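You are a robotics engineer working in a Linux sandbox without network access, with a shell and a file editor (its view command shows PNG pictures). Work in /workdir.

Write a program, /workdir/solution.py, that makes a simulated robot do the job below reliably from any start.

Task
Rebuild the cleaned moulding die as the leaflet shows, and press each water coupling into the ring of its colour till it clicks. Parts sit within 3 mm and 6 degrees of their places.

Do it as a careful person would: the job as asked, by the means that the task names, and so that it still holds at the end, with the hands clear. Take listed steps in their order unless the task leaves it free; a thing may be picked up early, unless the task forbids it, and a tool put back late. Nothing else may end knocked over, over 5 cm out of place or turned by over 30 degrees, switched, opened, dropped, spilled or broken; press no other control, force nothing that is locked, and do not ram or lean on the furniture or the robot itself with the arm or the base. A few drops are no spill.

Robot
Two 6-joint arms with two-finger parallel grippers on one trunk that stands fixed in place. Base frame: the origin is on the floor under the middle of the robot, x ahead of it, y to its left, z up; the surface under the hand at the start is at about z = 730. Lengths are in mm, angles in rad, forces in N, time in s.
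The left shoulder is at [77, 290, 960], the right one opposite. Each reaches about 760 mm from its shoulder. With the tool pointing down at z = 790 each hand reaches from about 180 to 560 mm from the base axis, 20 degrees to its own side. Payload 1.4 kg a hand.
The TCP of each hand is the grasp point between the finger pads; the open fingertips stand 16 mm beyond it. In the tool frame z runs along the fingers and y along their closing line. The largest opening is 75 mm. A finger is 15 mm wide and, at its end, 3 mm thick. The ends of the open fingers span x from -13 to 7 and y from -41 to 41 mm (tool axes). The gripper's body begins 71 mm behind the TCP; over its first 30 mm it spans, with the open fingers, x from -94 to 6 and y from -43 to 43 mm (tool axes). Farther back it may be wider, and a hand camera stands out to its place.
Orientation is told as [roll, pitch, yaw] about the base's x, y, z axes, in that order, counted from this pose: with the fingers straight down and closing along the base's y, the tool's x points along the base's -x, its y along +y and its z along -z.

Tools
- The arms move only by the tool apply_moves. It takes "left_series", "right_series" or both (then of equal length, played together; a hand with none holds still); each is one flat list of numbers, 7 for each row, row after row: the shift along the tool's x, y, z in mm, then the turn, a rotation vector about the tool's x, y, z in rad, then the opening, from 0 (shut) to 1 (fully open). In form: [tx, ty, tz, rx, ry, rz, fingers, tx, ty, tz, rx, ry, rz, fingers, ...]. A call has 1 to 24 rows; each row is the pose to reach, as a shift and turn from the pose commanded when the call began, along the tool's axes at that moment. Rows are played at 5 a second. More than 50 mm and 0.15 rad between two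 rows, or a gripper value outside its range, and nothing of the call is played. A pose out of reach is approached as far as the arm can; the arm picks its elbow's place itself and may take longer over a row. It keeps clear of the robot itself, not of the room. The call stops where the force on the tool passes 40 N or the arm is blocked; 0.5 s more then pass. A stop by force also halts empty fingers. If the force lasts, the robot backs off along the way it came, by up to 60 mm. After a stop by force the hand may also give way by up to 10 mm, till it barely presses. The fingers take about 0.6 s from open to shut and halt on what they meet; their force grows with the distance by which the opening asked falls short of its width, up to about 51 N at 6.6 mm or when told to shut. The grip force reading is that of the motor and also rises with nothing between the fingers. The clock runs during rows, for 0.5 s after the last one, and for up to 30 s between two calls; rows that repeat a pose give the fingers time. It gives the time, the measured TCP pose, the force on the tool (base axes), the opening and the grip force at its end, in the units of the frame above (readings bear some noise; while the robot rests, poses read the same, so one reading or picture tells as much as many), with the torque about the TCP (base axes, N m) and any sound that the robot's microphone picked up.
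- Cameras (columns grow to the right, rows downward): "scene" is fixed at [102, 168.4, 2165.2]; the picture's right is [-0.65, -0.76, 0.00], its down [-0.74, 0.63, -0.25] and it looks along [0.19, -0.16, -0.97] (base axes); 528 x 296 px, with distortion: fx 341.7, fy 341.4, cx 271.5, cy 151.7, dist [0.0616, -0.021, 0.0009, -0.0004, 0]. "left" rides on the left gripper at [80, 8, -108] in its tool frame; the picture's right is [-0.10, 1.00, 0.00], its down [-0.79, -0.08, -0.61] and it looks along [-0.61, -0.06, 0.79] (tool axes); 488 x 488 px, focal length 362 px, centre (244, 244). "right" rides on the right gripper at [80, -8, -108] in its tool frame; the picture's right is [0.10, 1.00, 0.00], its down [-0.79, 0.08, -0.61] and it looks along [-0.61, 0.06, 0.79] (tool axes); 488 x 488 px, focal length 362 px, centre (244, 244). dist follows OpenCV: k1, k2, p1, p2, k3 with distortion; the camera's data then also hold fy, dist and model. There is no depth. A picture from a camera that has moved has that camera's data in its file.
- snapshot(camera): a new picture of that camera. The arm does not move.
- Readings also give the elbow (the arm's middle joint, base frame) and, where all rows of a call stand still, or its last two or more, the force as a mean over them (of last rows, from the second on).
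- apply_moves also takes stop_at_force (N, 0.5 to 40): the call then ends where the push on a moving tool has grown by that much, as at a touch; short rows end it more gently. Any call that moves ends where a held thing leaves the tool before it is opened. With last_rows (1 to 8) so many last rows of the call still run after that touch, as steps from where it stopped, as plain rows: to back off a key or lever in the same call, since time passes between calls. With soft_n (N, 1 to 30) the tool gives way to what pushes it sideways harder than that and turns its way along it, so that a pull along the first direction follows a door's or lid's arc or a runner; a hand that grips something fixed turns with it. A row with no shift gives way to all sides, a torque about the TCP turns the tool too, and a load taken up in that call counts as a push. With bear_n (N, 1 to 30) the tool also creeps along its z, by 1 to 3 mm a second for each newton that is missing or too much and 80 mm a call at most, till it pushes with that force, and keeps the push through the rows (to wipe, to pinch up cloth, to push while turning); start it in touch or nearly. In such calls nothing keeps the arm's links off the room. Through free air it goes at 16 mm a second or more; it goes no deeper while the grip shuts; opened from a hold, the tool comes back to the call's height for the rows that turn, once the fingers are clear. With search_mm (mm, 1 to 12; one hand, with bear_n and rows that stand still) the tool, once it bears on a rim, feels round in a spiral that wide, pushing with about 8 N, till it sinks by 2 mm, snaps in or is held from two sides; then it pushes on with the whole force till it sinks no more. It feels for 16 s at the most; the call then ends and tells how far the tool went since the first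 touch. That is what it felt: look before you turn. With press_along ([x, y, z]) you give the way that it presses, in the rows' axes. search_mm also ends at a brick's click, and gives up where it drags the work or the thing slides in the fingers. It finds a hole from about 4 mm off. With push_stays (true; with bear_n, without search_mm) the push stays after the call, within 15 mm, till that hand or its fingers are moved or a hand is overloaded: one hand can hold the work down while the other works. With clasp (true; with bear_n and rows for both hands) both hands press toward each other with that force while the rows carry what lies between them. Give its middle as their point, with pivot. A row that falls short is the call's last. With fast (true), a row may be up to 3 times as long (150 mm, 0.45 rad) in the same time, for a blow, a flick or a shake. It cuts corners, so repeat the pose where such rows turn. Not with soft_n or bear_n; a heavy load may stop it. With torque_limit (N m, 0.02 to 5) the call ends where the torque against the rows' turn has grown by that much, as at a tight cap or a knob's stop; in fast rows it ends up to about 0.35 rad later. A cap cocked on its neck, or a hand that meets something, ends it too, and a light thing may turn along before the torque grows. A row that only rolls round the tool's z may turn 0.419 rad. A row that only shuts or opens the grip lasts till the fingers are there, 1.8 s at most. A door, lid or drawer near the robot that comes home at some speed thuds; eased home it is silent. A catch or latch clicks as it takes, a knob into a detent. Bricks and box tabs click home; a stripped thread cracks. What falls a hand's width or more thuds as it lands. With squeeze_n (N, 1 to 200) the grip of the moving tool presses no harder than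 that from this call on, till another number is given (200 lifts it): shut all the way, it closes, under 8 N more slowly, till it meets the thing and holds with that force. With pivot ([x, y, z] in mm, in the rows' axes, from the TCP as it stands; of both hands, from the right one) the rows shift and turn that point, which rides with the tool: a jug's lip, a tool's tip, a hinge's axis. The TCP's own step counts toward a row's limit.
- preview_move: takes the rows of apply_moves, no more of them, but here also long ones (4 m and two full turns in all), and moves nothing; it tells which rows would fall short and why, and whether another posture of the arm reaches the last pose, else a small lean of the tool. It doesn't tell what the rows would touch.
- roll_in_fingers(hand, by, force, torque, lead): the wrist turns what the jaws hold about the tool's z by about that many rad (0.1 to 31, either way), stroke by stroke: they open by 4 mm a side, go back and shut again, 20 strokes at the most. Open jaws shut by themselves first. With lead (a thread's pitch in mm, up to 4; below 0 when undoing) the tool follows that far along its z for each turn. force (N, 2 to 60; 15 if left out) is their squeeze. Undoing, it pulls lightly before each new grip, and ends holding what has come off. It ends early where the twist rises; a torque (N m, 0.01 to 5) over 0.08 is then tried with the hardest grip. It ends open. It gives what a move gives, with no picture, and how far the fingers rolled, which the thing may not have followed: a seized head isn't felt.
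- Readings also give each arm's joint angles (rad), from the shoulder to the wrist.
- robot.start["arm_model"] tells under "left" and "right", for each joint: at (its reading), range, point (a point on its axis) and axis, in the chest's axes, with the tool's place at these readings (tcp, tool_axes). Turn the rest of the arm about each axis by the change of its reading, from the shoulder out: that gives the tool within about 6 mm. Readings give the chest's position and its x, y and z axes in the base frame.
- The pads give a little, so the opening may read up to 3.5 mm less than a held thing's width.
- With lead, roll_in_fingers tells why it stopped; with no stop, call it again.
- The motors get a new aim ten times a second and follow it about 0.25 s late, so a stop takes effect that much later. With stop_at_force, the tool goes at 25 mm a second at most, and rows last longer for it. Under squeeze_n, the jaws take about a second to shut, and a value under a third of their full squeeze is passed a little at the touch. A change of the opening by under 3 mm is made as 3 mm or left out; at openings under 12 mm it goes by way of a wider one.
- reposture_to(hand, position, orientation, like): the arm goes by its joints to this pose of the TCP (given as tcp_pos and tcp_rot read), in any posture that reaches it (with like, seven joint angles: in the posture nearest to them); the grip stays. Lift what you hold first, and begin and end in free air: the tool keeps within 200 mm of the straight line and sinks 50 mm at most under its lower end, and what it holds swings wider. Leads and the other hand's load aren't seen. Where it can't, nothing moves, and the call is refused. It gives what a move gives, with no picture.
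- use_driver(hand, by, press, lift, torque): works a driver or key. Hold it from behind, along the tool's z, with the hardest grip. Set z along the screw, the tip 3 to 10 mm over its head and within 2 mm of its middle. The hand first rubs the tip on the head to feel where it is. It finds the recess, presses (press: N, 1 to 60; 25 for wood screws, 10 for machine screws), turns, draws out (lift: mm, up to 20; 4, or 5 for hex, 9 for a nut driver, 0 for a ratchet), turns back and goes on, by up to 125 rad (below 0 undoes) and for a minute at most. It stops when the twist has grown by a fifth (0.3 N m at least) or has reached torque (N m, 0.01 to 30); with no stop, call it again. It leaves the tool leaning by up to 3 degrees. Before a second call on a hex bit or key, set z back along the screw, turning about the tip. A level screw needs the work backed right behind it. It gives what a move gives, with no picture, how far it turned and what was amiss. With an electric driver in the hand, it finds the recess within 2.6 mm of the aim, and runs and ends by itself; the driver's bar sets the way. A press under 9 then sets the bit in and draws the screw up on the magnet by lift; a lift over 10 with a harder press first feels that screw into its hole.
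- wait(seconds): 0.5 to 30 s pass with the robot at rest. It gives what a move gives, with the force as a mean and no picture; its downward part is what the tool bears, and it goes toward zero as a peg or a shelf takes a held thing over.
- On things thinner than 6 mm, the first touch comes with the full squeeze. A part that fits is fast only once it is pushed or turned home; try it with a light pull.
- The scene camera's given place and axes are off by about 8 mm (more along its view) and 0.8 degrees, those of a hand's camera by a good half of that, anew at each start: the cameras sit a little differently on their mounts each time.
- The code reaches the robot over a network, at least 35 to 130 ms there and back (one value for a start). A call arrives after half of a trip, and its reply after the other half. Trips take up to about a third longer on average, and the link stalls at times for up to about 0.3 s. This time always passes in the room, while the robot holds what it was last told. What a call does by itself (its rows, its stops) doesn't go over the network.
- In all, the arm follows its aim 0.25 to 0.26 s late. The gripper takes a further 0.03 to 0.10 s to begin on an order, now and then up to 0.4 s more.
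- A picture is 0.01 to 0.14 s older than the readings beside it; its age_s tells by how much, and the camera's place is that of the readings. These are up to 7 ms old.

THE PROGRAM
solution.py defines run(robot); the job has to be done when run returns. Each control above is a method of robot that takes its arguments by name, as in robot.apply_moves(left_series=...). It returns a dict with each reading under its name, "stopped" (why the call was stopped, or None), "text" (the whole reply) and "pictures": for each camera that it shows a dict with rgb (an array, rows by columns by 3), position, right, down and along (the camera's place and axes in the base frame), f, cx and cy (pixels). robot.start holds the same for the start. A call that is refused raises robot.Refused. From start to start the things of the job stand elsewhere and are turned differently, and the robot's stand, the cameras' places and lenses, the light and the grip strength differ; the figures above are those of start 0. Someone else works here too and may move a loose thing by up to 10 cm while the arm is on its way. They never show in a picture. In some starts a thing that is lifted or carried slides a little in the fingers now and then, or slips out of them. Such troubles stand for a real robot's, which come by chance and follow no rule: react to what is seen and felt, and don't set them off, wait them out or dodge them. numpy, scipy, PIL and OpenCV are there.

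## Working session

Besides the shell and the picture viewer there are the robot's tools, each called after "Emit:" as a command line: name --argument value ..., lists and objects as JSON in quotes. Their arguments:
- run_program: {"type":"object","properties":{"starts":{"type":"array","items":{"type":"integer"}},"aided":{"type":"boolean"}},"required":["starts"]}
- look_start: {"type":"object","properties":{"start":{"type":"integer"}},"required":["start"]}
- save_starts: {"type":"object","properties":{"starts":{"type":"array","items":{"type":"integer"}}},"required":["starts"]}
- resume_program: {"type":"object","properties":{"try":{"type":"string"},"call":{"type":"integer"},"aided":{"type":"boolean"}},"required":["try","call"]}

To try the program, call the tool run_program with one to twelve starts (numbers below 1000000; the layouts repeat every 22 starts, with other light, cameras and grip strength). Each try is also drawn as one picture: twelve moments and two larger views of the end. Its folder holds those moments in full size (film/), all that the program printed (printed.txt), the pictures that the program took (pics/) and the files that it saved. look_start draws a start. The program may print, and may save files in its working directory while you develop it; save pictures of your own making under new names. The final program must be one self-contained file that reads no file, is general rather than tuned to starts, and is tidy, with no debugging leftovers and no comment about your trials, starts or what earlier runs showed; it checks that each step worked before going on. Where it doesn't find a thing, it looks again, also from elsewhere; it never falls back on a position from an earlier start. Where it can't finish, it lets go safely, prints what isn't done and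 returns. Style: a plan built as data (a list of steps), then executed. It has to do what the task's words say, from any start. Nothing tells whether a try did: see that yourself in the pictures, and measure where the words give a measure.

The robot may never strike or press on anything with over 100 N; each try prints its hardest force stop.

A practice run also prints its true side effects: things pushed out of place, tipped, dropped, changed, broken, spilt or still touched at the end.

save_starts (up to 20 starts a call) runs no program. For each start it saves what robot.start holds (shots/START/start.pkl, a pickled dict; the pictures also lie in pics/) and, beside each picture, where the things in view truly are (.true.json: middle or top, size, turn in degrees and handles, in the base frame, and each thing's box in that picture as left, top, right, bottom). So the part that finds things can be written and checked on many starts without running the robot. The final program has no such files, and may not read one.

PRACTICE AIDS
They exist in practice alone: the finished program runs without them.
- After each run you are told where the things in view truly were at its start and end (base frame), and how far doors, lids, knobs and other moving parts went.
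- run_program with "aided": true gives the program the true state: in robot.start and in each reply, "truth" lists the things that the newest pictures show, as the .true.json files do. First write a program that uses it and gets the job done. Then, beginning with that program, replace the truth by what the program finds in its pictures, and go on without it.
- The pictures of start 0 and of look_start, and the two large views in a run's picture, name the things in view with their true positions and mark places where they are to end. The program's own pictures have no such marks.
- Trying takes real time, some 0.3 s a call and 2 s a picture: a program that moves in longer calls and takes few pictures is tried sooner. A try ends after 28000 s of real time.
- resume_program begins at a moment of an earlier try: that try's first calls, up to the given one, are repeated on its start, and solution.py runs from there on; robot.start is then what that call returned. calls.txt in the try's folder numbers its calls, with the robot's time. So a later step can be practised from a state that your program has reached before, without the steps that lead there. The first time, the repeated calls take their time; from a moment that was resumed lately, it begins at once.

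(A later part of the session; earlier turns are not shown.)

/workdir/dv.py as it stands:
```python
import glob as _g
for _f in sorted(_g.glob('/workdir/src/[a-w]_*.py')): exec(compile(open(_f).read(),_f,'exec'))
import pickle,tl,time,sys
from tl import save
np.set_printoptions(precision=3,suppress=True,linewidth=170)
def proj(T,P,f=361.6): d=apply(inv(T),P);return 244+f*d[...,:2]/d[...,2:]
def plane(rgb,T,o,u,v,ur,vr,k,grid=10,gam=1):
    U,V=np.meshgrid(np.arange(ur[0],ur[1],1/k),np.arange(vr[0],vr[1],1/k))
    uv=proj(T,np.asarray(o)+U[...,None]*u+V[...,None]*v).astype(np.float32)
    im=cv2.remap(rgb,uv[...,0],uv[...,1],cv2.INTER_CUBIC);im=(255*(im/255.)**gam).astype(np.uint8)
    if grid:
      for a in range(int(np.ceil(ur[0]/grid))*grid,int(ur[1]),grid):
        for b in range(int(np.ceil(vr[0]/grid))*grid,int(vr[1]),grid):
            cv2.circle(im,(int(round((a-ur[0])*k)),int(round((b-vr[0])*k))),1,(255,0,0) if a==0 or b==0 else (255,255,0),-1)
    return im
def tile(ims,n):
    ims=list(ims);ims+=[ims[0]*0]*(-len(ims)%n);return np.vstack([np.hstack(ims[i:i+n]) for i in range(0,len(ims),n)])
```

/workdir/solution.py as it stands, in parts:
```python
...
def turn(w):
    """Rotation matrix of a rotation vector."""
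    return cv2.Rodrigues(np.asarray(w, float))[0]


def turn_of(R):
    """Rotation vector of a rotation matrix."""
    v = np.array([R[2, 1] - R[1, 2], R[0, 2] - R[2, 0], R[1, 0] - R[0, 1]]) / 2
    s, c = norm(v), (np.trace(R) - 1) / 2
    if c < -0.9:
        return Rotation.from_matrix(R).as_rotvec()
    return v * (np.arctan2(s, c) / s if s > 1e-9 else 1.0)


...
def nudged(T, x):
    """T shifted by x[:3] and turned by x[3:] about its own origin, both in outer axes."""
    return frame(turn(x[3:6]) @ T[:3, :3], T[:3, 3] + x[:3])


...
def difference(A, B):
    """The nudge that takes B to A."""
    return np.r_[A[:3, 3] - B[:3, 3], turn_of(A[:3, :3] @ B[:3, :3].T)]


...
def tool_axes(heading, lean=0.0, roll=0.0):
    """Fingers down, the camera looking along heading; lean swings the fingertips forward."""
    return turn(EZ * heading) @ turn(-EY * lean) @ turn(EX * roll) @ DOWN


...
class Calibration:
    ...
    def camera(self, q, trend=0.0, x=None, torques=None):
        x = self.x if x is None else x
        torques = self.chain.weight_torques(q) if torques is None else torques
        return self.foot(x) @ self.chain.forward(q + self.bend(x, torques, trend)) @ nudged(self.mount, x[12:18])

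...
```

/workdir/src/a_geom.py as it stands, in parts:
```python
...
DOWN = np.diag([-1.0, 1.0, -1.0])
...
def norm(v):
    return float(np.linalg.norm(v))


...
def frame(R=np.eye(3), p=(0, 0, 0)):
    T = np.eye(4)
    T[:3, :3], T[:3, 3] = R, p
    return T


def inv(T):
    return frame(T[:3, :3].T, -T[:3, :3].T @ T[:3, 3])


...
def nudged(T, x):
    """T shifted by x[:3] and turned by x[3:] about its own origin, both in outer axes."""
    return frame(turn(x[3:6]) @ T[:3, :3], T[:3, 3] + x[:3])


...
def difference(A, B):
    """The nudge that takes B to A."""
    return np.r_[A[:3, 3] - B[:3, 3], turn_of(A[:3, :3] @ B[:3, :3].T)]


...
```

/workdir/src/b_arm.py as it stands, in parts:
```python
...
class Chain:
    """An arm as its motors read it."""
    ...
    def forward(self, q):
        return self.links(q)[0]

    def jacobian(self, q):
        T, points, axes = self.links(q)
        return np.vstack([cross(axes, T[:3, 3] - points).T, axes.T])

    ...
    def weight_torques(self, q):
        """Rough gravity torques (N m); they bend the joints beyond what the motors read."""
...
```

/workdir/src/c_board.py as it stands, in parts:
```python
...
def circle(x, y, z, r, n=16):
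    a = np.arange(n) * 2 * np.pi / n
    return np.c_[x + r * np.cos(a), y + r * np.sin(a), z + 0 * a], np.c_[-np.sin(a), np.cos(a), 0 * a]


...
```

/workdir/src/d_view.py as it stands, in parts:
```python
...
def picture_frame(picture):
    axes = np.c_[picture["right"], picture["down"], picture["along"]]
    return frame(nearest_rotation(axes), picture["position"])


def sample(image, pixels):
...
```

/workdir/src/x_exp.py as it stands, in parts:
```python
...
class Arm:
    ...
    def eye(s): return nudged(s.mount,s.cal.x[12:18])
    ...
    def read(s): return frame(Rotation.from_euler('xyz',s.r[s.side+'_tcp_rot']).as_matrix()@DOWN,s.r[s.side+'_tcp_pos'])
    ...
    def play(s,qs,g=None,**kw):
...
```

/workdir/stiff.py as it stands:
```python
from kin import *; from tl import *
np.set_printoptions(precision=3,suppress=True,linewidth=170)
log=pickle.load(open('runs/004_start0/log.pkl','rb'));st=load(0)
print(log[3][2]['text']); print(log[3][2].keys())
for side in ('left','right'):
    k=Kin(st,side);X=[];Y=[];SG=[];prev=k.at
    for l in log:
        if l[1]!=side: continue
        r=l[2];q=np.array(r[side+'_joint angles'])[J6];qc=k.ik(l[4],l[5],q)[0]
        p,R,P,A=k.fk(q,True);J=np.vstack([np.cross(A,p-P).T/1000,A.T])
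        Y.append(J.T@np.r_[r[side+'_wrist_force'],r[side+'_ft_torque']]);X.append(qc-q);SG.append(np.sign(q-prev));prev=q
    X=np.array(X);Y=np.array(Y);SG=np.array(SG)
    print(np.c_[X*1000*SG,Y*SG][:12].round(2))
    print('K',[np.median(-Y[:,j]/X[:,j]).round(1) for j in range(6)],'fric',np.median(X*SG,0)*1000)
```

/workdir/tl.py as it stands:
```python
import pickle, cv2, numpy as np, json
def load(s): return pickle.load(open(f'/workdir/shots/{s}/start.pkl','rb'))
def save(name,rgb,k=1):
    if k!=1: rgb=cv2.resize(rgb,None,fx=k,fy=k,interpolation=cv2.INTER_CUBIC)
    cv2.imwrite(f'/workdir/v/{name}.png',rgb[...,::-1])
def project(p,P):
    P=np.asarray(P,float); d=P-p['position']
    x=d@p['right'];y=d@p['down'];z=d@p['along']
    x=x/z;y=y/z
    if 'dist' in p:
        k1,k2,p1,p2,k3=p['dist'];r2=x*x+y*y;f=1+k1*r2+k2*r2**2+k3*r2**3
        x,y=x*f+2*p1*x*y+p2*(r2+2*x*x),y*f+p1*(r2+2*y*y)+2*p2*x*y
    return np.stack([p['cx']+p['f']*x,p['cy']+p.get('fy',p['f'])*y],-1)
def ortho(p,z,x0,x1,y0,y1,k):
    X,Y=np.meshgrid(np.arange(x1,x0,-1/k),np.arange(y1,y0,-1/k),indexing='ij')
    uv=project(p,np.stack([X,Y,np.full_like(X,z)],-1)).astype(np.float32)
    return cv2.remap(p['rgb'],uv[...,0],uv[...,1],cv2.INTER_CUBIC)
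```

```bash
cd /workdir && cat > cal6.py <<'E'
exec(open('dv.py').read())
import json
rd=lambda r,s:frame(Rotation.from_euler('xyz',r[s+'_tcp_rot']).as_matrix()@DOWN,r[s+'_tcp_pos'])
DIE={0:(428,-30),1:(428,-30),2:(378,20),3:(428,-80)}
out={}
for s in range(4):
  D=pickle.load(open(f'runs/007_start{s}/cal.pkl','rb'));st=D['start']
  print('start',s,'base est',inv(D['base'])[:3,3],[t['centre'] for c in ('scene','left','right') for t in (lambda j:j if isinstance(j,list) else j.get('things',j))(json.load(open(f'shots/{s}/pics/000_{c}.true.json'))) if t['name']=='die plate'][:1])
  W=frame(p=[*DIE[s],773])
  for side in ('left','right'):
    c=Chain(st,side);mount=inv(rd(st,side))@picture_frame(st['pictures'][side])
    L=[l for l in D['log'] if l['side']==side and l['cov'] is not None and np.abs(l['q']-l['qc']).max()<.028 and norm(difference(rd(l['r1'],side),rd(l['r2'],side))[:3])<.5]
    G=[c.weight_torques(l['q']) for l in L]
    for name in ('q','q sag','read sag','read sag back','read sag back lin','read sag back norot'):
        u=lambda n:float(n in name.split())
        def res(z,pr=True):
            o=[]
            for l,g in zip(L,G):
                q=l['q'];b=z[:6]+u('sag')*z[18:24]*g+u('back')*z[24:30]*l['trend']
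                T=c.forward(q+b) if not u('lin') else nudged(c.forward(q),c.jacobian(q)@b)
                if u('read'): T=nudged(T,difference(rd(l['r1'],side),c.forward(q)))
                M=frame(p=c.points[0]);T=nudged(M,z[6:12]*([1,1,1,0,0,0] if u('norot') else 1))@inv(M)@T@nudged(mount,z[12:18])
                C=W@l['fit'];P=frame(p=[0,0,150])
                o.append(difference(T@P,C@P)*[1,1,1,200,200,200])
            if not pr: return np.array(o)
            return np.r_[np.ravel(o),.3*z/np.r_[[.15]*6,[30]*3,[.03]*3,[8]*3,[.01]*3,[.01]*6,[.003]*6]]
        z=least_squares(res,np.zeros(30),loss='soft_l1',f_scale=.5,x_scale='jac').x;r=res(z,False)
        print(' ',side,len(L),name,'rms',np.sqrt((r**2).mean(0)).round(2))
        if name=='read sag back norot': print('     off',z[:6],'base',z[6:9].round(1),'mount',z[12:15].round(1),z[15:18],'\n     sag',z[18:24]*1000,'back',(z[24:30]*1000).round(1))
E
python3 cal6.py
```

```text
start 0 base est [424.853 -34.813 773.   ] []
  left 26 q rms [0.54 0.65 0.51 0.31 0.35 0.39]
  left 26 q sag rms [0.57 0.6  0.49 0.22 0.29 0.38]
  left 26 read sag rms [0.51 0.52 0.36 0.2  0.25 0.36]
  left 26 read sag back rms [0.36 0.28 0.3  0.16 0.23 0.2 ]
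  left 26 read sag back lin rms [0.37 0.28 0.31 0.16 0.22 0.2 ]
  left 26 read sag back norot rms [0.38 0.35 1.03 0.36 0.32 0.38]
     off [ 0.003 -0.     0.001  0.036  0.013 -0.051] base [ 7.  -2.7 -4.8] mount [-6.4 -4.   5.7] [-0.009 -0.005  0.001] 
     sag [-0.     0.2   -1.068  4.765 -3.433 -1.401] back [-1.5 -0.8  0.1 -0.  -0.7  0.2]
  right 18 q rms [0.67 0.73 0.54 0.41 0.38 0.75]
  right 18 q sag rms [0.66 0.73 0.45 0.3  0.48 0.71]
  right 18 read sag rms [0.61 0.69 0.49 0.36 0.49 0.59]
  right 18 read sag back rms [0.44 0.57 0.44 0.45 0.42 0.41]
  right 18 read sag back lin rms [0.44 0.57 0.46 0.47 0.48 0.34]
  right 18 read sag back norot rms [0.47 0.68 0.62 0.44 0.58 0.3 ]
     off [-0.001 -0.015  0.016  0.182 -0.04  -0.027] base [ 41.8  -5.2 -11.9] mount [0.2 6.2 0.9] [-0.001  0.007 -0.001] 
     sag [-0.     1.53  -2.316  5.37  28.155 -5.91 ] back [-2.2 -1.7 -0.3 -0.9 -0.7 -0.6]
start 1 base est [420.167 -23.954 773.   ] []
  left 26 q rms [0.76 0.9  0.45 0.42 0.62 0.55]
  left 26 q sag rms [0.76 0.86 0.39 0.33 0.65 0.55]
  left 26 read sag rms [0.78 0.77 0.35 0.29 0.59 0.51]
  left 26 read sag back rms [0.66 0.29 0.33 0.26 0.57 0.21]
  left 26 read sag back lin rms [0.66 0.29 0.33 0.26 0.57 0.21]
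  left 26 read sag back norot rms [0.62 0.35 0.74 0.31 0.59 0.29]
     off [ 0.004 -0.001  0.009 -0.031  0.02   0.007] base [-5.9 -1.2  1.7] mount [ 0.4 -0.7 -2.1] [ 0.    -0.006  0.   ] 
     sag [-0.     0.191 -0.757  6.512 11.349 -2.959] back [-2.2 -0.7 -0.4 -0.2 -0.2  0.1]
  right 23 q rms [0.56 0.61 0.59 0.31 0.32 0.51]
  right 23 q sag rms [0.5  0.59 0.44 0.16 0.32 0.47]
  right 23 read sag rms [0.45 0.54 0.33 0.24 0.35 0.46]
  right 23 read sag back rms [0.31 0.33 0.27 0.26 0.34 0.29]
  right 23 read sag back lin rms [0.3  0.31 0.25 0.26 0.33 0.29]
  right 23 read sag back norot rms [0.41 0.4  0.72 0.37 0.46 0.36]
     off [-0.007 -0.004 -0.004  0.009 -0.027 -0.038] base [ 3.3 -1.4 -0.4] mount [-3.9 -1.9  4.1] [-0.     0.002  0.   ] 
     sag [0.    0.683 1.229 7.103 2.836 4.322] back [-1.8 -0.4  0.5  0.3 -0.8 -0.6]
start 2 base est [374.411  34.286 773.   ] []
  left 26 q rms [0.64 0.73 0.44 0.32 0.45 0.45]
  left 26 q sag rms [0.63 0.66 0.35 0.24 0.39 0.44]
  left 26 read sag rms [0.52 0.6  0.33 0.25 0.4  0.41]
  left 26 read sag back rms [0.42 0.32 0.36 0.23 0.39 0.22]
  left 26 read sag back lin rms [0.44 0.32 0.37 0.23 0.38 0.22]
  left 26 read sag back norot rms [0.46 0.57 1.16 0.49 0.62 0.49]
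     off [-0.004  0.    -0.026 -0.058 -0.02   0.04 ] base [-15.8   4.3  -0.1] mount [ 0.6  5.  -5.4] [-0.006 -0.008 -0.001] 
     sag [ 0.     0.345  3.891  2.246 -2.873 -1.892] back [-1.5 -0.9 -0.5 -1.3 -0.1  0.6]
  right 23 q rms [0.51 0.53 0.51 0.25 0.25 0.54]
  right 23 q sag rms [0.48 0.47 0.42 0.21 0.23 0.52]
  right 23 read sag rms [0.51 0.43 0.27 0.23 0.29 0.47]
  right 23 read sag back rms [0.27 0.21 0.22 0.22 0.26 0.23]
  right 23 read sag back lin rms [0.26 0.2  0.22 0.22 0.26 0.22]
  right 23 read sag back norot rms [0.54 0.57 1.27 0.75 0.57 0.51]
     off [-0.001  0.006 -0.009 -0.042  0.016 -0.084] base [-7.7  4.1  2.4] mount [6.7 1.  2.5] [ 0.007 -0.005 -0.   ] 
     sag [ 0.     0.447  3.312  1.531 -9.459  1.153] back [-1.8 -2.  -0.4 -0.3 -0.8 -0.2]
start 3 base est [441.003 -73.433 773.   ] []
  left 24 q rms [0.79 0.65 0.44 0.37 0.42 0.46]
  left 24 q sag rms [0.77 0.61 0.39 0.26 0.41 0.47]
  left 24 read sag rms [0.74 0.63 0.34 0.23 0.36 0.41]
  left 24 read sag back rms [0.52 0.35 0.29 0.2  0.32 0.24]
  left 24 read sag back lin rms [0.52 0.35 0.29 0.2  0.32 0.25]
  left 24 read sag back norot rms [0.53 0.42 0.79 0.35 0.37 0.33]
     off [-0.009  0.003  0.017  0.003 -0.018 -0.039] base [-1.1 -1.3 -2.4] mount [ 1.  -2.7 -4.3] [0.004 0.007 0.001] 
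     sag [ 0.    -0.015 -3.891  9.028  5.395 -1.509] back [-2.   0.3  0.7 -0.  -1.  -0. ]
  right 25 q rms [0.48 0.6  0.49 0.5  0.44 0.36]
  right 25 q sag rms [0.49 0.61 0.42 0.33 0.44 0.34]
  right 25 read sag rms [0.47 0.6  0.42 0.34 0.42 0.33]
  right 25 read sag back rms [0.34 0.35 0.41 0.3  0.42 0.29]
  right 25 read sag back lin rms [0.33 0.36 0.41 0.3  0.43 0.3 ]
  right 25 read sag back norot rms [0.37 0.44 0.63 0.39 0.45 0.34]
     off [-0.005 -0.007  0.009 -0.091 -0.005 -0.003] base [-19.4   0.    2.7] mount [ -1.1   0.8 -10. ] [-0.002 -0.002 -0.   ] 
     sag [ 0.     0.538  0.186  3.934 13.596 -2.961] back [-1.5 -1.5 -1.5 -0.7 -1.2 -0.8]
```

```bash
cd /workdir
cat > /tmp/a.py <<'E'
exec(open('dv.py').read())
ims=[];M={}
for s in range(4):
  D=pickle.load(open(f'runs/007_start{s}/cal.pkl','rb'))
  for side in ('left','right'):
    A=np.array([l['rgb'] for l in D['log'] if l['side']==side]);m=A.mean(0);M[s,side]=m;ims.append((255*(m/255)**.55).astype(np.uint8))
pickle.dump(M,open('meanpics.pkl','wb'))
a=np.hstack([ims[2],ims[3]])[170:]
save('o',a,2)
E
python3 /tmp/a.py
```

```text
(no output)
```

View /workdir/v/o.png

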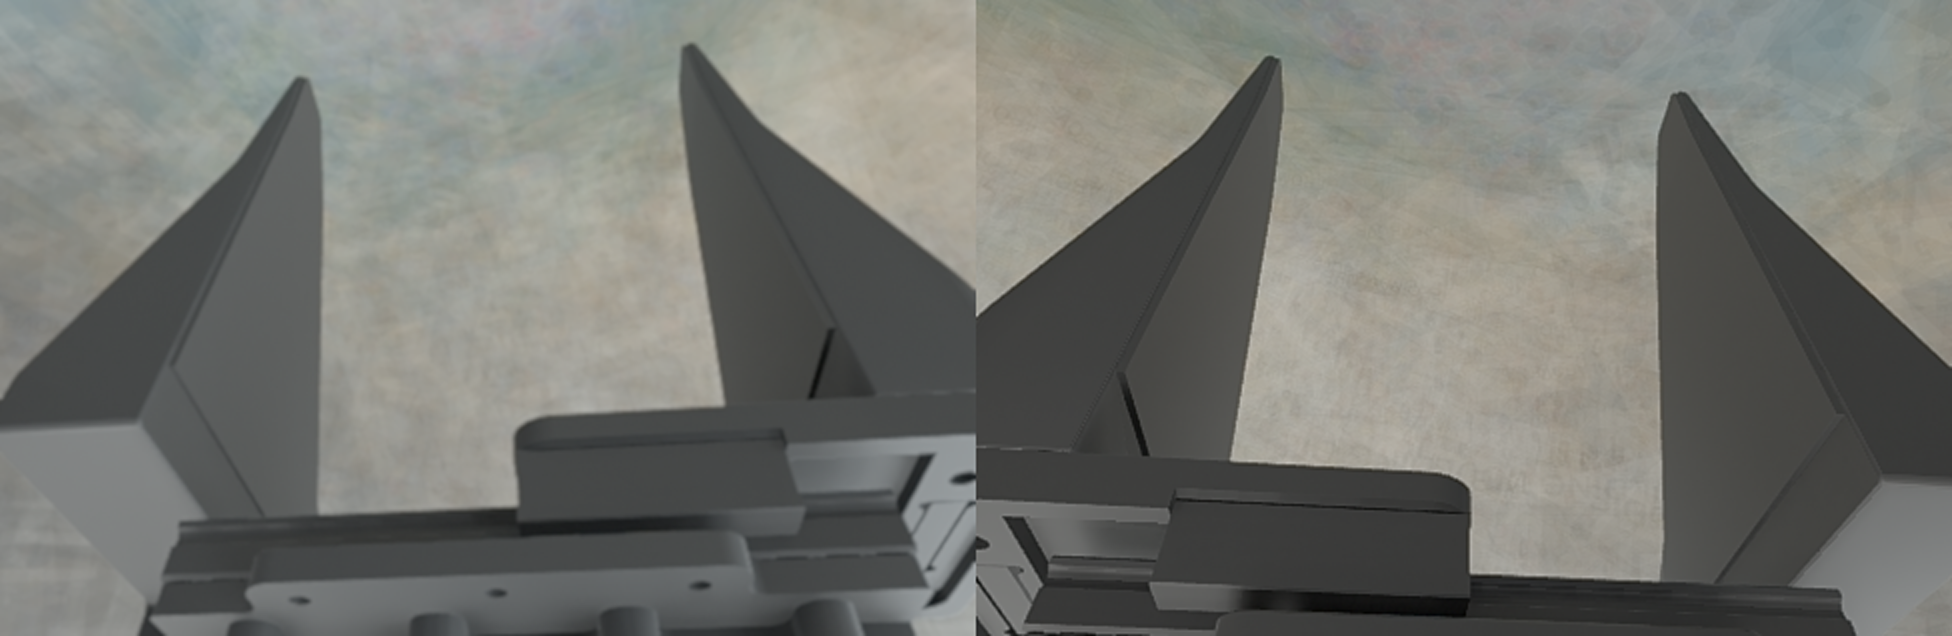

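```bash
cd /workdir && mkdir -p old && cp -r src old/src1 && mv cal[1-6].py cal1.pkl base.py kin.py stiff.py old/ && cat > src/a_geom.py <<'E'
import cv2
import numpy as np
from scipy.optimize import least_squares
from scipy.spatial.transform import Rotation

# ----------------------------------------------------------------- geometry
# Frames are 4 x 4 matrices; most helpers also take stacks of them.

EX, EY, EZ = np.eye(3)
DOWN = np.diag([-1.0, 1.0, -1.0])


def norm(v):
    return np.linalg.norm(v, axis=-1)


def unit(v):
    v = np.asarray(v, float)
    return v / np.maximum(norm(v), 1e-12)[..., None]


def cross(a, b):
    a, b = np.asarray(a), np.asarray(b)
    return a[..., [1, 2, 0]] * b[..., [2, 0, 1]] - a[..., [2, 0, 1]] * b[..., [1, 2, 0]]


def wrap(angle, period=2 * np.pi):
    return (angle + period / 2) % period - period / 2


def turn(w):
    """Rotation matrix of a rotation vector."""
    w = np.asarray(w, float)
    if w.ndim == 1:
        return cv2.Rodrigues(w)[0]
    return Rotation.from_rotvec(w.reshape(-1, 3)).as_matrix().reshape(w.shape + (3,))


def about(axis, angle):
    return turn(np.asarray(angle, float)[..., None] * axis)


def turn_of(R):
    """Rotation vector of a rotation matrix."""
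    return Rotation.from_matrix(R).as_rotvec()


def frame(R=np.eye(3), p=(0, 0, 0)):
    R, p = np.asarray(R), np.asarray(p)
    T = np.zeros(np.broadcast_shapes(R.shape[:-2], p.shape[:-1]) + (4, 4))
    T[..., :3, :3], T[..., :3, 3], T[..., 3, 3] = R, p, 1
    return T


def inv(T):
    R = np.swapaxes(T[..., :3, :3], -1, -2)
    return frame(R, -(R @ T[..., :3, 3:])[..., 0])


def apply(T, points):
    """Points given in T's axes, in outer axes."""
    points = np.asarray(points, float)
    offset = T[..., :3, 3] if T.ndim == 2 or points.ndim == 1 else T[..., None, :3, 3]
    return points @ np.swapaxes(T[..., :3, :3], -1, -2) + offset


def nudged(T, x):
    """T shifted by x[:3] and turned by x[3:] about its own origin, both in outer axes."""
    return frame(turn(x[..., 3:6]) @ T[..., :3, :3], T[..., :3, 3] + x[..., :3])


def shifted(T, d):
    return frame(T[..., :3, :3], T[..., :3, 3] + d)


def difference(A, B):
    """The nudge that takes B to A."""
    spin = turn_of(A[..., :3, :3] @ np.swapaxes(B[..., :3, :3], -1, -2))
    return np.concatenate([A[..., :3, 3] - B[..., :3, 3], spin], -1)


def nearest_rotation(M):
    u, _, v = np.linalg.svd(M)
    return u @ v


def swing(a, b):
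    """The least rotation that takes direction a to direction b."""
    axis = cross(a, b)
    return about(unit(axis) if norm(axis) > 1e-9 else unit(cross(a, [0.3, 0.9, 0.1])), np.arctan2(norm(axis), a @ b))


def tool_axes(heading, lean=0.0, roll=0.0):
    """Fingers down, the camera looking along heading; lean swings the fingertips forward."""
    return about(EZ, heading) @ about(-EY, lean) @ about(EX, roll) @ DOWN


def combinations(*ranges):
    """Every combination of the values, as one flat array for each range."""
    return [a.ravel() for a in np.meshgrid(*ranges, indexing="ij")]
E
cat > src/b_arm.py <<'E'


# --------------------------------------------------------------- kinematics

JOINTS = [0, 1, 3, 4, 5, 6]
STIFFNESS = np.array([80.0, 80.0, 80.0, 10.0, 10.0, 10.0])     # N m / rad
OPENING = 75.0


class Chain:
    """An arm as its motors read it, in the base frame."""

    def __init__(self, start, side):
        model = start["arm_model"][side]
        chest = frame(nearest_rotation(np.array(start["chest axes"], float).T), start["chest position"])
        self.at = np.array(model["at"])[JOINTS]
        self.low, self.high = np.array(model["range"])[JOINTS].T
        self.points = apply(chest, np.array(model["point"])[JOINTS])
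        self.axes = unit(np.array(model["axis"])[JOINTS]) @ chest[:3, :3].T
        self.tool = chest @ frame(nearest_rotation(np.array(model["tool_axes"]).T), model["tcp"])
        tool, points, axes = self.links(np.array([0, 0, np.pi / 2, np.pi / 2, np.pi / 2, 0]))
        self.sign = -np.sign(axes[0, 2])
        self.shoulder = np.r_[points[0, :2], points[1, 2]]
        self.offset, self.upper = points[1, 0] - points[0, 0], points[2, 2] - points[1, 2]
        forearm = points[3] - points[2]
        self.fore, self.crook = norm(forearm), np.arctan2(forearm[2], forearm[0])
        self.drop = points[3, 2] - points[4, 2]
        self.wrist = apply(inv(tool), points[3] - self.drop * EZ)

    def links(self, q):
        """The tool's frame, and a point and a direction for each joint's axis."""
        T, points, axes = frame(p=0 * q[..., :3]), [], []
        for i, (point, axis) in enumerate(zip(self.points, self.axes)):
            points.append(apply(T, point))
            axes.append(T[..., :3, :3] @ axis)
            R = T[..., :3, :3] @ about(axis, q[..., i] - self.at[i])
            T = frame(R, points[-1] - R @ point)
        return T @ self.tool, np.stack(points, -2), np.stack(axes, -2)

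    def forward(self, q):
        return self.links(q)[0]

    def jacobian(self, q):
        T, points, axes = self.links(q)
        return np.vstack([cross(axes, T[:3, 3] - points).T, axes.T])

    def inverse(self, T):
        """Joint angles for a tool frame (elbow up); out of reach the elbow comes out stretched."""
        wrist = apply(T, self.wrist) - self.shoulder
        azimuth = np.arctan2(wrist[..., 1], wrist[..., 0])
        M = about(-EZ, azimuth) @ T[..., :3, :3] @ DOWN
        pitch, side = np.arctan2(M[..., 0, 2], M[..., 2, 2]), -np.arcsin(np.clip(M[..., 1, 2], -1, 1))
        out = norm(wrist[..., :2]) - self.offset + self.drop * np.sin(pitch)
        up = wrist[..., 2] + self.drop * np.cos(pitch)
        bend = (out ** 2 + up ** 2 - self.upper ** 2 - self.fore ** 2) / (2 * self.upper * self.fore)
        bend = np.arccos(np.clip(bend, -1, 1))
        lift = np.arctan2(out, up) - np.arctan2(self.fore * np.sin(bend), self.upper + self.fore * np.cos(bend))
        elbow = bend + self.crook
        return np.stack([-self.sign * azimuth, lift, elbow, pitch + np.pi - lift - elbow,
                         np.pi / 2 + self.sign * side, self.sign * np.arctan2(M[..., 1, 0], M[..., 1, 1])], -1)

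    def margin(self, q):
        """How far (rad) a posture is from the nearest end of a joint or from a stretched elbow."""
        ends = np.minimum(q - self.low, self.high - q).min(-1)
        return np.minimum(ends, (q[..., 2] - self.crook - 0.3) / 2)

    def weight_torques(self, q):
        """Rough gravity torques (N m); they bend the joints beyond what the motors read."""
        T, points, axes = self.links(q)
        weights = np.array([0, 1.5, 1.0, 0.5, 0.4, 0.7])[:, None] * 9.81e-3
        middles = np.concatenate([(points[..., :-1, :] + points[..., 1:, :]) / 2, apply(T, [[-35, 0, -100]])], -2)
        outer = np.triu(np.ones((6, 6)))
        return (cross(outer @ (weights * middles) - outer @ weights * points, -EZ) * axes).sum(-1)


class Calibration:
    """Where tool and camera truly are for given joint readings, learnt from pictures of the die.

    Unknowns: joint offsets, the place of the arm's foot, the camera's mount, sag and play.
    The readings are zeroed at a middle pose, so joint offsets do not shift the tool there.
    """

    SPREAD = np.r_[0.01, 0.015, 0.015, 0.1, 0.04, 0.05, 25, 25, 4, 0.012, 0.015, 0.03, [6.0] * 3, [0.007] * 3,
                   1e-4, 0.001, 0.003, 0.007, 0.01, 0.003, [0.0012] * 6]

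    def __init__(self, chain, mount, base):
        self.chain, self.nominal, self.base = chain, mount, base
        middle = chain.inverse(frame(DOWN, [390, chain.shoulder[1], 790]))
        self.zeroing = chain.jacobian(middle)[:3]
        self.x = np.zeros(len(self.SPREAD))
        self.samples, self.mounts = [], []

    def foot(self, x):
        middle = frame(p=self.chain.points[0])
        return self.base @ nudged(middle, x[6:12]) @ inv(middle)

    def mount(self, x=None):
        return nudged(self.nominal, (self.x if x is None else x)[12:18])

    def tool(self, q, trend=0.0, x=None, torques=None):
        x = self.x if x is None else x
        torques = self.chain.weight_torques(q) if torques is None else torques
        bent = q + x[:6] + x[18:24] * torques + x[24:30] * trend
        return self.foot(x) @ shifted(self.chain.forward(bent), -self.zeroing @ x[:6])

    def joints(self, tool):
        """The readings at which the tool truly stands at this frame."""
        q = self.chain.inverse(shifted(inv(self.foot(self.x)) @ tool, self.zeroing @ self.x[:6])) - self.x[:6]
        return q - self.x[18:24] * self.chain.weight_torques(q)

    def margin(self, tool):
        """The joints' room (rad) at this frame: both the true angles and the readings need it."""
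        true = inv(self.foot(self.x)) @ tool
        read = self.chain.inverse(shifted(true, self.zeroing @ self.x[:6])) - self.x[:6]
        return np.minimum(self.chain.margin(self.chain.inverse(true)), self.chain.margin(read))

    def learn(self, q, trend, camera, covariance):
        """Adds a measured camera frame with the covariance of its nudge."""
        slack = np.eye(6)
        slack[:3, 3:] = -np.cross(np.eye(3), 150 * camera[:3, 2]).T
        noise = covariance + slack @ np.diag([0.35] * 3 + [0.0013] * 3) ** 2 @ slack.T
        self.samples.append((q, trend, camera, np.linalg.inv(np.linalg.cholesky(noise))))
        self.fit()

    def learn_mount(self, mount, covariance):
        """Adds a measured frame of the camera on the tool."""
        noise = covariance + np.diag([0.15] * 3 + [0.001] * 3) ** 2
        self.mounts.append((mount, np.linalg.inv(np.linalg.cholesky(noise))))
        self.fit()

    def fit(self):
        q, trend, cameras, whiten = (np.array(column) for column in zip(*self.samples))
        torques = self.chain.weight_torques(q)

        def misfit(z):
            x = z * self.SPREAD
            misses = whiten @ difference(self.tool(q, trend, x, torques) @ self.mount(x), cameras)[..., None]
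            rows = np.concatenate([misses.ravel()] + [w @ difference(self.mount(x), m) for m, w in self.mounts])
            return np.r_[rows / (1 + (rows / 4) ** 2) ** 0.25, z]

        self.x = least_squares(misfit, self.x / self.SPREAD, max_nfev=15, ftol=1e-4).x * self.SPREAD
E
cat > fing.py <<'E'
exec(open('dv.py').read())
rd=lambda r,s:frame(Rotation.from_euler('xyz',r[s+'_tcp_rot']).as_matrix()@DOWN,r[s+'_tcp_pos'])
DIE={0:(428,-30),1:(428,-30),2:(378,20),3:(428,-80)}
M=pickle.load(open('meanpics.pkl','rb'));A=[]
for s in range(4):
  D=pickle.load(open(f'runs/007_start{s}/cal.pkl','rb'));st=D['start']
  for side in ('left','right'):
    c=Chain(st,side);mount=inv(rd(st,side))@picture_frame(st['pictures'][side]);t=time.time()
    cal=Calibration(c,mount,frame(p=[-DIE[s][0],-DIE[s][1],-773]))
    L=[l for l in D['log'] if l['side']==side and l['cov'] is not None and np.abs(l['q']-l['qc']).max()<.028 and norm(difference(rd(l['r1'],side),rd(l['r2'],side))[:3])<.5]
    E=[]
    for l in L:
        q=c.inverse(rd(l['r1'],side));P=frame(p=[0,0,150]);E.append(difference(cal.tool(q,l['trend'])@cal.mount()@P,l['fit']@P));cal.learn(q,l['trend'],l['fit'],l['cov'])
    print(s,side,cal.x[:6],cal.x[6:9].round(1),cal.x[9:12],cal.x[12:15].round(1),cal.x[15:18],'pred',np.sqrt((np.array(E[6:])**2).mean(0))*[1,1,1,1e3,1e3,1e3],round(time.time()-t,1))
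    if s==0: print(mount)
    A.append((s,side,cal.mount(),mount))
pickle.dump(A,open('mounts.pkl','wb'))
E
python3 fing.py
```

```text
0 left [ 0.     0.005 -0.006  0.031  0.006 -0.049] [ 1.6  1.5 -2.2] [ 0.002 -0.013 -0.003] [-6.3 -3.7  7. ] [-0.007 -0.005  0.002] pred [0.496 0.452 0.399 1.108 1.64  1.155] 1.1
[[  -0.097   -0.787   -0.609   79.118]
 [   0.995   -0.076   -0.06     7.662]
 [   0.001   -0.612    0.791 -107.291]
 [   0.       0.       0.       1.   ]]
0 right [-0.    -0.015  0.009  0.179 -0.044 -0.025] [-2.3 -0.4  0.9] [-0.011  0.007 -0.002] [0.5 6.3 0.3] [-0.002  0.005 -0.002] pred [0.56  0.691 0.588 2.917 2.593 2.912] 0.8
[[   0.098   -0.788   -0.608   80.584]
 [   0.995    0.078    0.06    -9.338]
 [   0.001   -0.611    0.791 -107.653]
 [   0.       0.       0.       1.   ]]
1 left [ 0.    -0.002  0.003 -0.031  0.015  0.008] [1.3 1.2 0.9] [ 0.004 -0.006 -0.004] [ 0.6 -0.5 -1.7] [ 0.002 -0.006 -0.   ] pred [0.925 0.411 0.356 1.873 3.533 1.278] 1.0
1 right [-0.001 -0.001 -0.001  0.008 -0.031 -0.037] [2.6 1.9 0.5] [-0.004 -0.009 -0.007] [-4.  -2.8  4.3] [-0.003  0.003 -0.   ] pred [0.421 0.477 0.462 1.662 2.576 1.859] 0.9
2 left [-0.001  0.004 -0.001 -0.063 -0.03   0.041] [ 1.1 -2.  -2.6] [ 0.005 -0.017  0.004] [ 0.9  5.3 -4.6] [-0.002 -0.008 -0.002] pred [0.64  0.468 0.471 1.534 2.372 1.281] 1.0
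2 right [-0.     0.013  0.01  -0.044  0.005 -0.08 ] [-1.2 -0.8 -4.4] [-0.005 -0.021 -0.002] [ 6.7 -0.3  3.7] [ 0.002 -0.004 -0.002] pred [0.277 0.318 0.317 1.545 1.963 1.512] 0.9
3 left [-0.001  0.003  0.002 -0.002 -0.024 -0.035] [-0.7 -2.1 -1.6] [ 0.002 -0.01   0.006] [ 1.2 -2.5 -3.2] [0.005 0.007 0.001] pred [0.673 0.526 0.387 1.411 2.224 1.51 ] 1.0
3 right [-0.001 -0.005  0.008 -0.092 -0.008 -0.002] [ 0.8  0.9 -0.5] [-0.006 -0.005 -0.005] [-1.   0.  -9.7] [-0.005 -0.001 -0.   ] pred [0.441 0.555 0.529 2.038 2.647 1.904] 0.9
```

```bash
cd /workdir && cat > fing2.py <<'E'
exec(open('dv.py').read())
M=pickle.load(open('meanpics.pkl','rb'));A=pickle.load(open('mounts.pkl','rb'))
print(np.array([m[3][:3,3] for m in A]))
# subpixel boundary points of the fingers
B=[]
for s,side,mount,_ in A:
    g=cv2.GaussianBlur(M[s,side].mean(2).astype(np.float32),(0,0),.6)
    mask=(g<58).astype(np.uint8);mask[:150]=0;mask[345:]=0
    n,lab,stt,_=cv2.connectedComponentsWithStats(mask);big=np.argsort(-stt[1:,4])[:2]+1
    gx,gy=cv2.Sobel(g,cv2.CV_32F,1,0),cv2.Sobel(g,cv2.CV_32F,0,1);P=[]
    for b in big:
        c=max(cv2.findContours((lab==b).astype(np.uint8),cv2.RETR_EXTERNAL,cv2.CHAIN_APPROX_NONE)[0],key=len)[:,0]
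        c=c[(c[:,1]<338)&(c[:,0]>4)&(c[:,0]<483)]
        n_=unit(np.c_[gx[c[:,1],c[:,0]],gy[c[:,1],c[:,0]]]);st=np.arange(-3,3.01,.25)
        pr=sample(g,c[:,None]+n_[:,None]*st[:,None]);d=np.maximum(np.diff(pr,axis=1),0)**2;o=(d*(st[:-1]+.125)).sum(1)/d.sum(1)
        P.append(c+n_*o[:,None])
    P.sort(key=lambda p:p[:,0].mean());B.append(P)
V0=np.array([[6,60,-45],[6,45,-12],[6,44,-8],[6,40.3,14],[6,39.8,15.5],[6,37.8,15.5],[-4,37.5,15.5],[-12,37.5,8],[-20,37.5,0],[-35,37.5,-15],[-60,37.5,-35]],float)
SP=np.array([[.05,9,.05],[.05,5,5],[.05,5,5],[.05,2,2],[.05,2,.5],[.05,.5,.5],[4,.1,.5],[5,.1,5],[5,.1,5],[5,.1,5],[9,.1,.05]])
def dist(p,Q):
    a,b=Q[:-1],Q[1:];d=b-a;t=np.clip(((p[:,None]-a)*d).sum(-1)/(d*d).sum(-1),0,1);e=p[:,None]-a-t[...,None]*d;D=norm(e);k=D.argmin(1);i=np.arange(len(p))
    return D[i,k]*np.sign(e[i,k,0]*d[k,1]-e[i,k,1]*d[k,0])
def res(z,full=False):
    V=V0+z[:V0.size].reshape(-1,3)*SP;o=[]
    for k,((s,side,mount,_),P) in enumerate(zip(A,B)):
        m=nudged(mount,z[V0.size+6*k:][:6]*[.8,.8,.8,.003,.003,.004])
        for p,sg in zip(P,(-1,1)): o.append(dist(p[::2],proj(m,V*[1,sg,1])))
    return o if full else np.r_[np.concatenate(o)/.6,z]
z=least_squares(res,np.zeros(V0.size+48),loss='soft_l1').x
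print((V0+z[:V0.size].reshape(-1,3)*SP).round(2));print((z[V0.size:].reshape(-1,6)*[.8,.8,.8,3,3,4]).round(2));print([round(float(np.median(np.abs(o))),2) for o in res(z,True)])
V=V0+z[:V0.size].reshape(-1,3)*SP;ims=[]
for k in (0,3):
    s,side,mount,_=A[k];m=nudged(mount,z[V0.size+6*k:][:6]*[.8,.8,.8,.003,.003,.004]);im=cv2.resize((255*(M[s,side]/255)**.55).astype(np.uint8),None,fx=3,fy=3,interpolation=cv2.INTER_CUBIC)
    for sg in(-1,1):
        Q=(proj(m,V*[1,sg,1])*3+1);cv2.polylines(im,[np.round(Q*8).astype(np.int32)],False,(255,0,0),1,cv2.LINE_AA,3)
        for q in Q: cv2.circle(im,tuple(int(round(x)) for x in q),3,(255,255,0))
    ims.append(im[500:1100])
save('o',np.vstack(ims))
E
python3 fing2.py
```

```text
[[  79.118    7.662 -107.291]
 [  80.584   -9.338 -107.653]
 [  79.799    6.924 -107.077]
 [  81.891   -7.302 -107.469]
 [  79.704    7.222 -106.973]
 [  80.995   -8.027 -107.656]
 [  79.665    6.761 -107.14 ]
 [  81.543   -8.028 -107.811]]
[[  5.97  62.68 -45.08]
 [  5.99  45.27  -3.45]
 [  6.    44.6   -1.24]
 [  6.01  41.82  14.45]
 [  6.01  39.93  24.69]
 [  6.01  37.09  23.24]
 [ -4.6   37.28  23.87]
 [-16.91  37.45  11.16]
 [-18.6   37.53   9.34]
 [-35.64  38.7   -9.57]
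 [-43.01  37.51 -35.  ]]
[[ 0.1   0.1  10.11 -0.28  0.85  1.8 ]
 [ 0.17  0.24 11.    0.71  0.49  1.04]
 [ 0.29  0.73  8.82  1.61  0.42  1.17]
 [-0.2  -0.34  9.98  0.94  0.11 -3.35]
 [ 0.15 -0.31  9.18  3.96 -2.15 -5.18]
 [-0.27 -0.32 10.42  0.06 -0.15 -1.72]
 [ 0.17  0.24  9.    0.86  0.41  0.84]
 [ 0.   -0.47  9.72 -2.86  0.33 -1.62]]
[0.08, 0.05, 0.08, 0.06, 0.06, 0.07, 0.07, 0.06, 0.07, 0.15, 0.06, 0.06, 0.05, 0.05, 0.13, 0.08]
```

View /workdir/v/o.png

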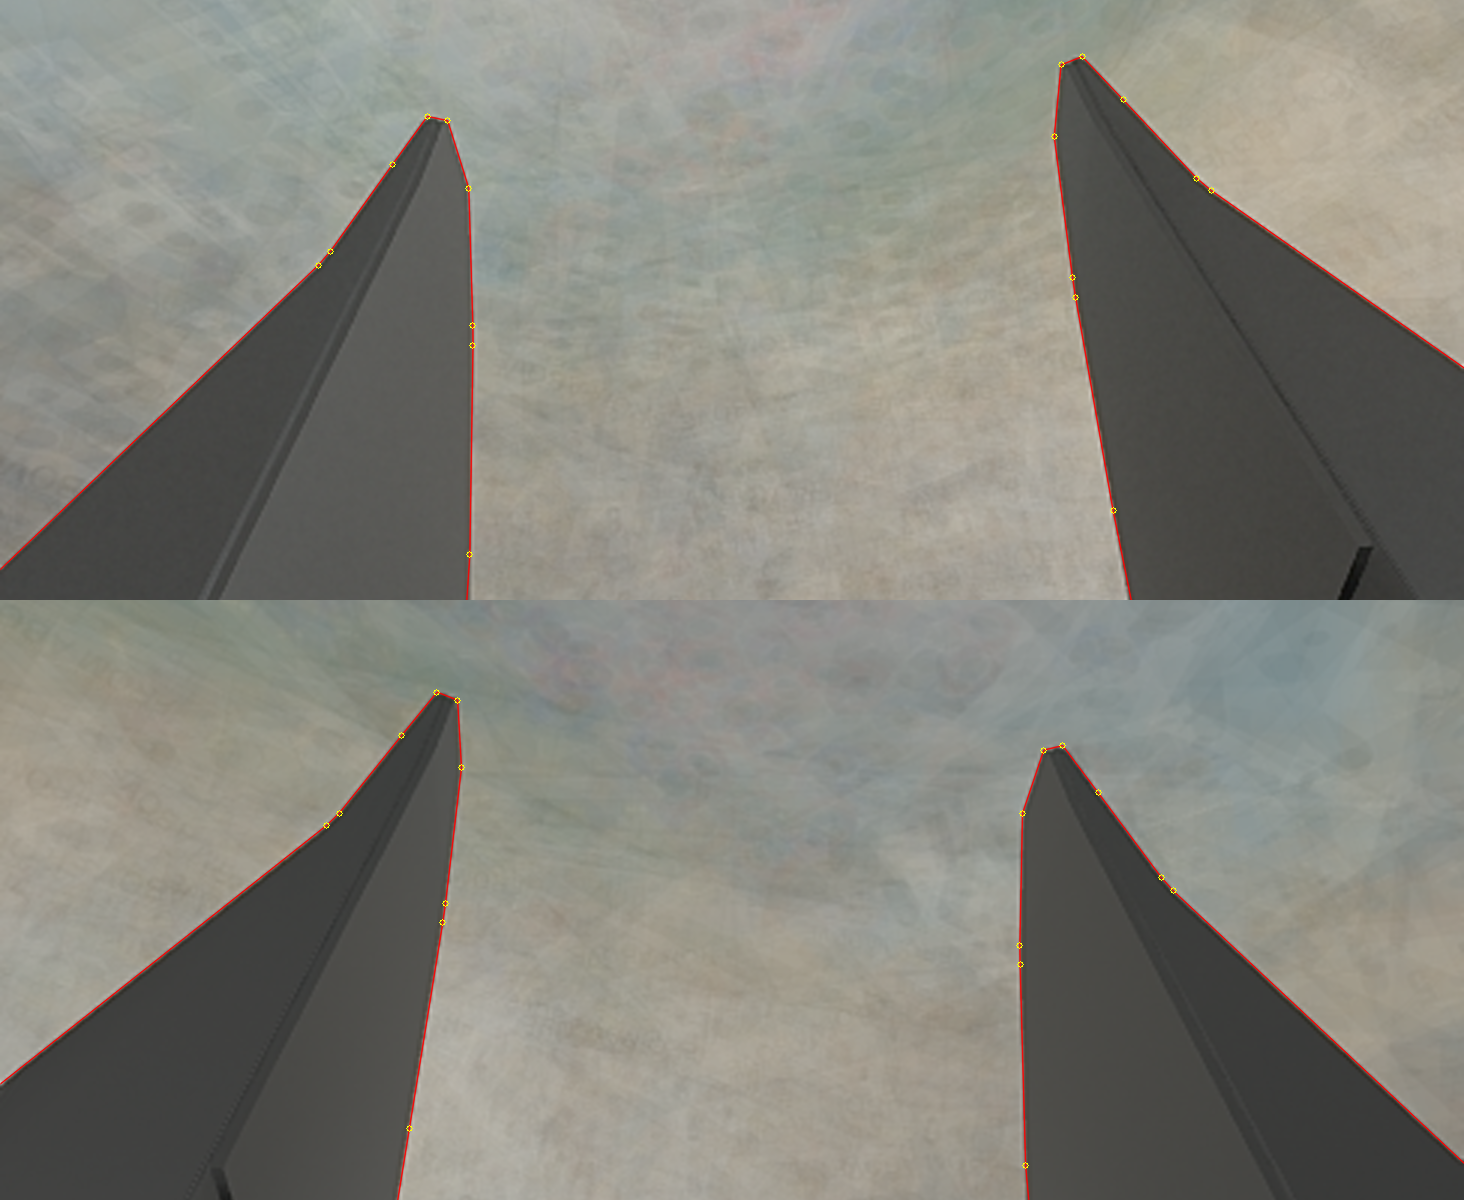

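```bash
cd /workdir && python3 - <<'E'
s=open('fing2.py').read()
s=s.replace("V0=np.array([[6,60,-45],[6,45,-12],[6,44,-8],[6,40.3,14],[6,39.8,15.5],[6,37.8,15.5],[-4,37.5,15.5],[-12,37.5,8],[-20,37.5,0],[-35,37.5,-15],[-60,37.5,-35]],float)",
"V0=np.array([[6,62,-54],[6,44.8,-12],[6,41.8,5],[6,39.9,15],[6,37.3,15],[-4.6,37.3,14.2],[-18,37.5,0],[-32,37.5,-19],[-43,37.5,-44]],float)")
s=s.replace(s[s.index("SP=np.array"):s.index("def dist")],"SP=np.array([[.05,9,.05],[.05,5,5],[.05,2,.1],[.05,2,2],[2,.05,2],[4,.05,2],[5,.05,5],[5,.05,5],[9,.05,.05]])\n")
s=s.replace("np.r_[np.concatenate(o)/.6,z]","np.r_[np.tanh(np.concatenate(o))/.6,z]").replace(",loss='soft_l1'","")
s=s.replace("print(np.array([m[3][:3,3] for m in A]))","")
open('fing2.py','w').write(s)
E
python3 fing2.py
```

```text
[[  6.02  61.56 -54.01]
 [  6.01  44.38 -13.04]
 [  5.99  41.16   5.  ]
 [  6.    39.51  13.94]
 [  4.81  37.29  14.42]
 [ -5.29  37.25  14.34]
 [-18.51  37.45   0.7 ]
 [-31.72  37.66 -18.81]
 [-42.7   37.51 -44.  ]]
[[-0.57  0.15  0.66 -0.37  0.17  2.62]
 [-0.59  0.19  1.55  0.72  0.1   0.38]
 [-0.44  0.87 -0.53  1.72 -0.55  2.88]
 [-0.97 -0.5   0.58  0.97 -0.52 -5.58]
 [-0.84 -0.06 -0.44  3.38 -0.69 -1.47]
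 [-1.12 -0.43  0.96  0.4  -0.64 -3.48]
 [-0.54  0.35 -0.35  0.96 -0.61  1.99]
 [-0.87 -0.46  0.25 -1.99  1.06 -3.05]]
[0.07, 0.05, 0.06, 0.06, 0.09, 0.08, 0.1, 0.08, 0.08, 0.09, 0.08, 0.05, 0.07, 0.06, 0.11, 0.09]
```

```bash
cd /workdir && cat > exp1.py <<'E'
import pickle,time
np.set_printoptions(precision=1,suppress=True,linewidth=170)
class A:
    def __init__(s,robot,side):
        s.robot=robot;s.side=side;s.r=robot.start;s.chain=Chain(robot.start,side);s.cmd=s.read;s.qc=s.q
    @property
    def read(s): return frame(Rotation.from_euler('xyz',s.r[s.side+'_tcp_rot']).as_matrix()@DOWN,s.r[s.side+'_tcp_pos'])
    @property
    def q(s): return s.chain.inverse(s.read)
    def play(s,qs,g=1,**kw):
        qs=np.array(qs)
        while len(qs):
            part,qs=qs[:24],qs[24:];rel=inv(s.cmd)@s.chain.forward(part)
            s.r=s.robot.apply_moves(**{s.side+'_series':np.c_[rel[:,:3,3],turn_of(rel[:,:3,:3]),[g]*len(rel)].ravel().tolist()},**kw)
            s.qc=part[-1];s.cmd=s.chain.forward(s.qc)
            if s.r['stopped'] or 'reach' in s.r['text']: print(s.r['text'][:200])
    def go(s,q,hold=2):
        n=int(np.abs(q-s.qc).max()/.05)+1;s.play(list(np.linspace(s.qc,q,n+1)[1:])+[q]*hold)
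def run(robot):
    log=[]
    for side,sg in (('left',1),('right',-1)):
        a=A(robot,side);q0=a.chain.inverse(frame(tool_axes(-sg*.6,.1),[420,sg*30,900]));a.go(q0)
        for d in list(range(0,25,3))+list(range(21,-25,-3))+list(range(-21,1,3)):
            a.play([q0+d*1e-3]);log.append((side,'ramp',d,(a.q-q0)*1e3,a.r['time']))
        rng=np.random.default_rng(0)
        for k in range(8):
            q1=q0+rng.uniform(-.05,.05,6);a.go(q1);e0=(a.q-q1)*1e3
            amp=np.linspace(1,0,12)[:,None]*(-1.)**np.arange(12)[:,None]*.018*np.array([.6,1,-1,1,1,1]) if k<4 else np.linspace(1,0,24)[:,None]*(-1.)**np.arange(24)[:,None]*.03*np.array([.6,1,-1,1,1,1])
            a.play(q1+(np.repeat(amp,2,0) if k<4 else amp));log.append((side,'dither',e0,(a.q-q1)*1e3,difference(a.read,a.cmd)[:3]))
        for k in range(14):
            a.play([a.chain.inverse(shifted(a.cmd,[0,0,-1.5]))]);log.append((side,'down',k,(a.q-a.qc)*1e3,difference(a.read,a.cmd)[:3]))
        a.go(a.chain.inverse(frame(tool_axes(0.3*sg),[300,400*sg,930])))
    with open('log.txt','w') as f:
        for l in log: print(*l,file=f)
E
cat src/[ab]_*.py exp1.py > solution.py
```

```text
(no output)
```

Emit:
run_program --starts '[1]'

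```text
start 1: the program ran to its end; ended at 198 s after 130 calls; force stops 0; side effects: none; picture: runs/008_start1/film.png
truly, at the start (base frame, mm): copper insert middle [539.0, 229.0, 753.0], turned 35.0 degrees; tall core pin middle [411.0, 361.0, 761.0], turned -29.0 degrees; steel insert middle [475.0, 376.0, 753.0], turned -156.0 degrees; short core pin middle [341.0, 388.0, 754.0], turned 11.0 degrees; tall core pin middle [452.0, 180.0, 761.0], turned -5.0 degrees; brass insert middle [328.0, 260.0, 753.0], turned -90.0 degrees; tall core pin middle [256.0, 398.0, 753.0], turned -88.0 degrees; thick guide pillar middle [488.0, -340.0, 775.0], turned -90.0 degrees; guide pillar middle [533.0, -55.0, 774.0], turned -96.0 degrees; guide pillar middle [567.0, -182.0, 766.0], turned -12.0 degrees; guide pillar middle [448.0, -383.0, 774.0], turned -118.0 degrees; lock block middle [536.0, -338.0, 753.0], turned 8.0 degrees; lock block middle [458.0, -441.0, 753.0], turned -53.0 degrees; sprue bush middle [567.0, -287.0, 745.0], turned 115.0 degrees; blue water coupling middle [551.0, -108.0, 746.0], turned -60.0 degrees; red water coupling middle [462.0, -198.0, 747.0], turned -75.0 degrees
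truly, at the end (base frame, mm): copper insert middle [539.0, 229.0, 753.0], turned 35.0 degrees; tall core pin middle [411.0, 361.0, 761.0], turned -29.0 degrees; steel insert middle [475.0, 376.0, 753.0], turned -156.0 degrees; short core pin middle [341.0, 388.0, 754.0], turned 11.0 degrees; tall core pin middle [452.0, 180.0, 761.0], turned -5.0 degrees; brass insert middle [328.0, 260.0, 753.0], turned -90.0 degrees; tall core pin middle [256.0, 398.0, 753.0], turned -88.0 degrees; thick guide pillar middle [488.0, -340.0, 775.0], turned -90.0 degrees; guide pillar middle [533.0, -55.0, 774.0], turned -96.0 degrees; guide pillar middle [567.0, -182.0, 766.0], turned -12.0 degrees; guide pillar middle [448.0, -383.0, 774.0], turned -118.0 degrees; lock block middle [536.0, -338.0, 753.0], turned 8.0 degrees; lock block middle [458.0, -441.0, 753.0], turned -53.0 degrees; sprue bush middle [567.0, -287.0, 745.0], turned 115.0 degrees; blue water coupling middle [551.0, -108.0, 746.0], turned -60.0 degrees; red water coupling middle [462.0, -198.0, 747.0], turned -75.0 degrees
```

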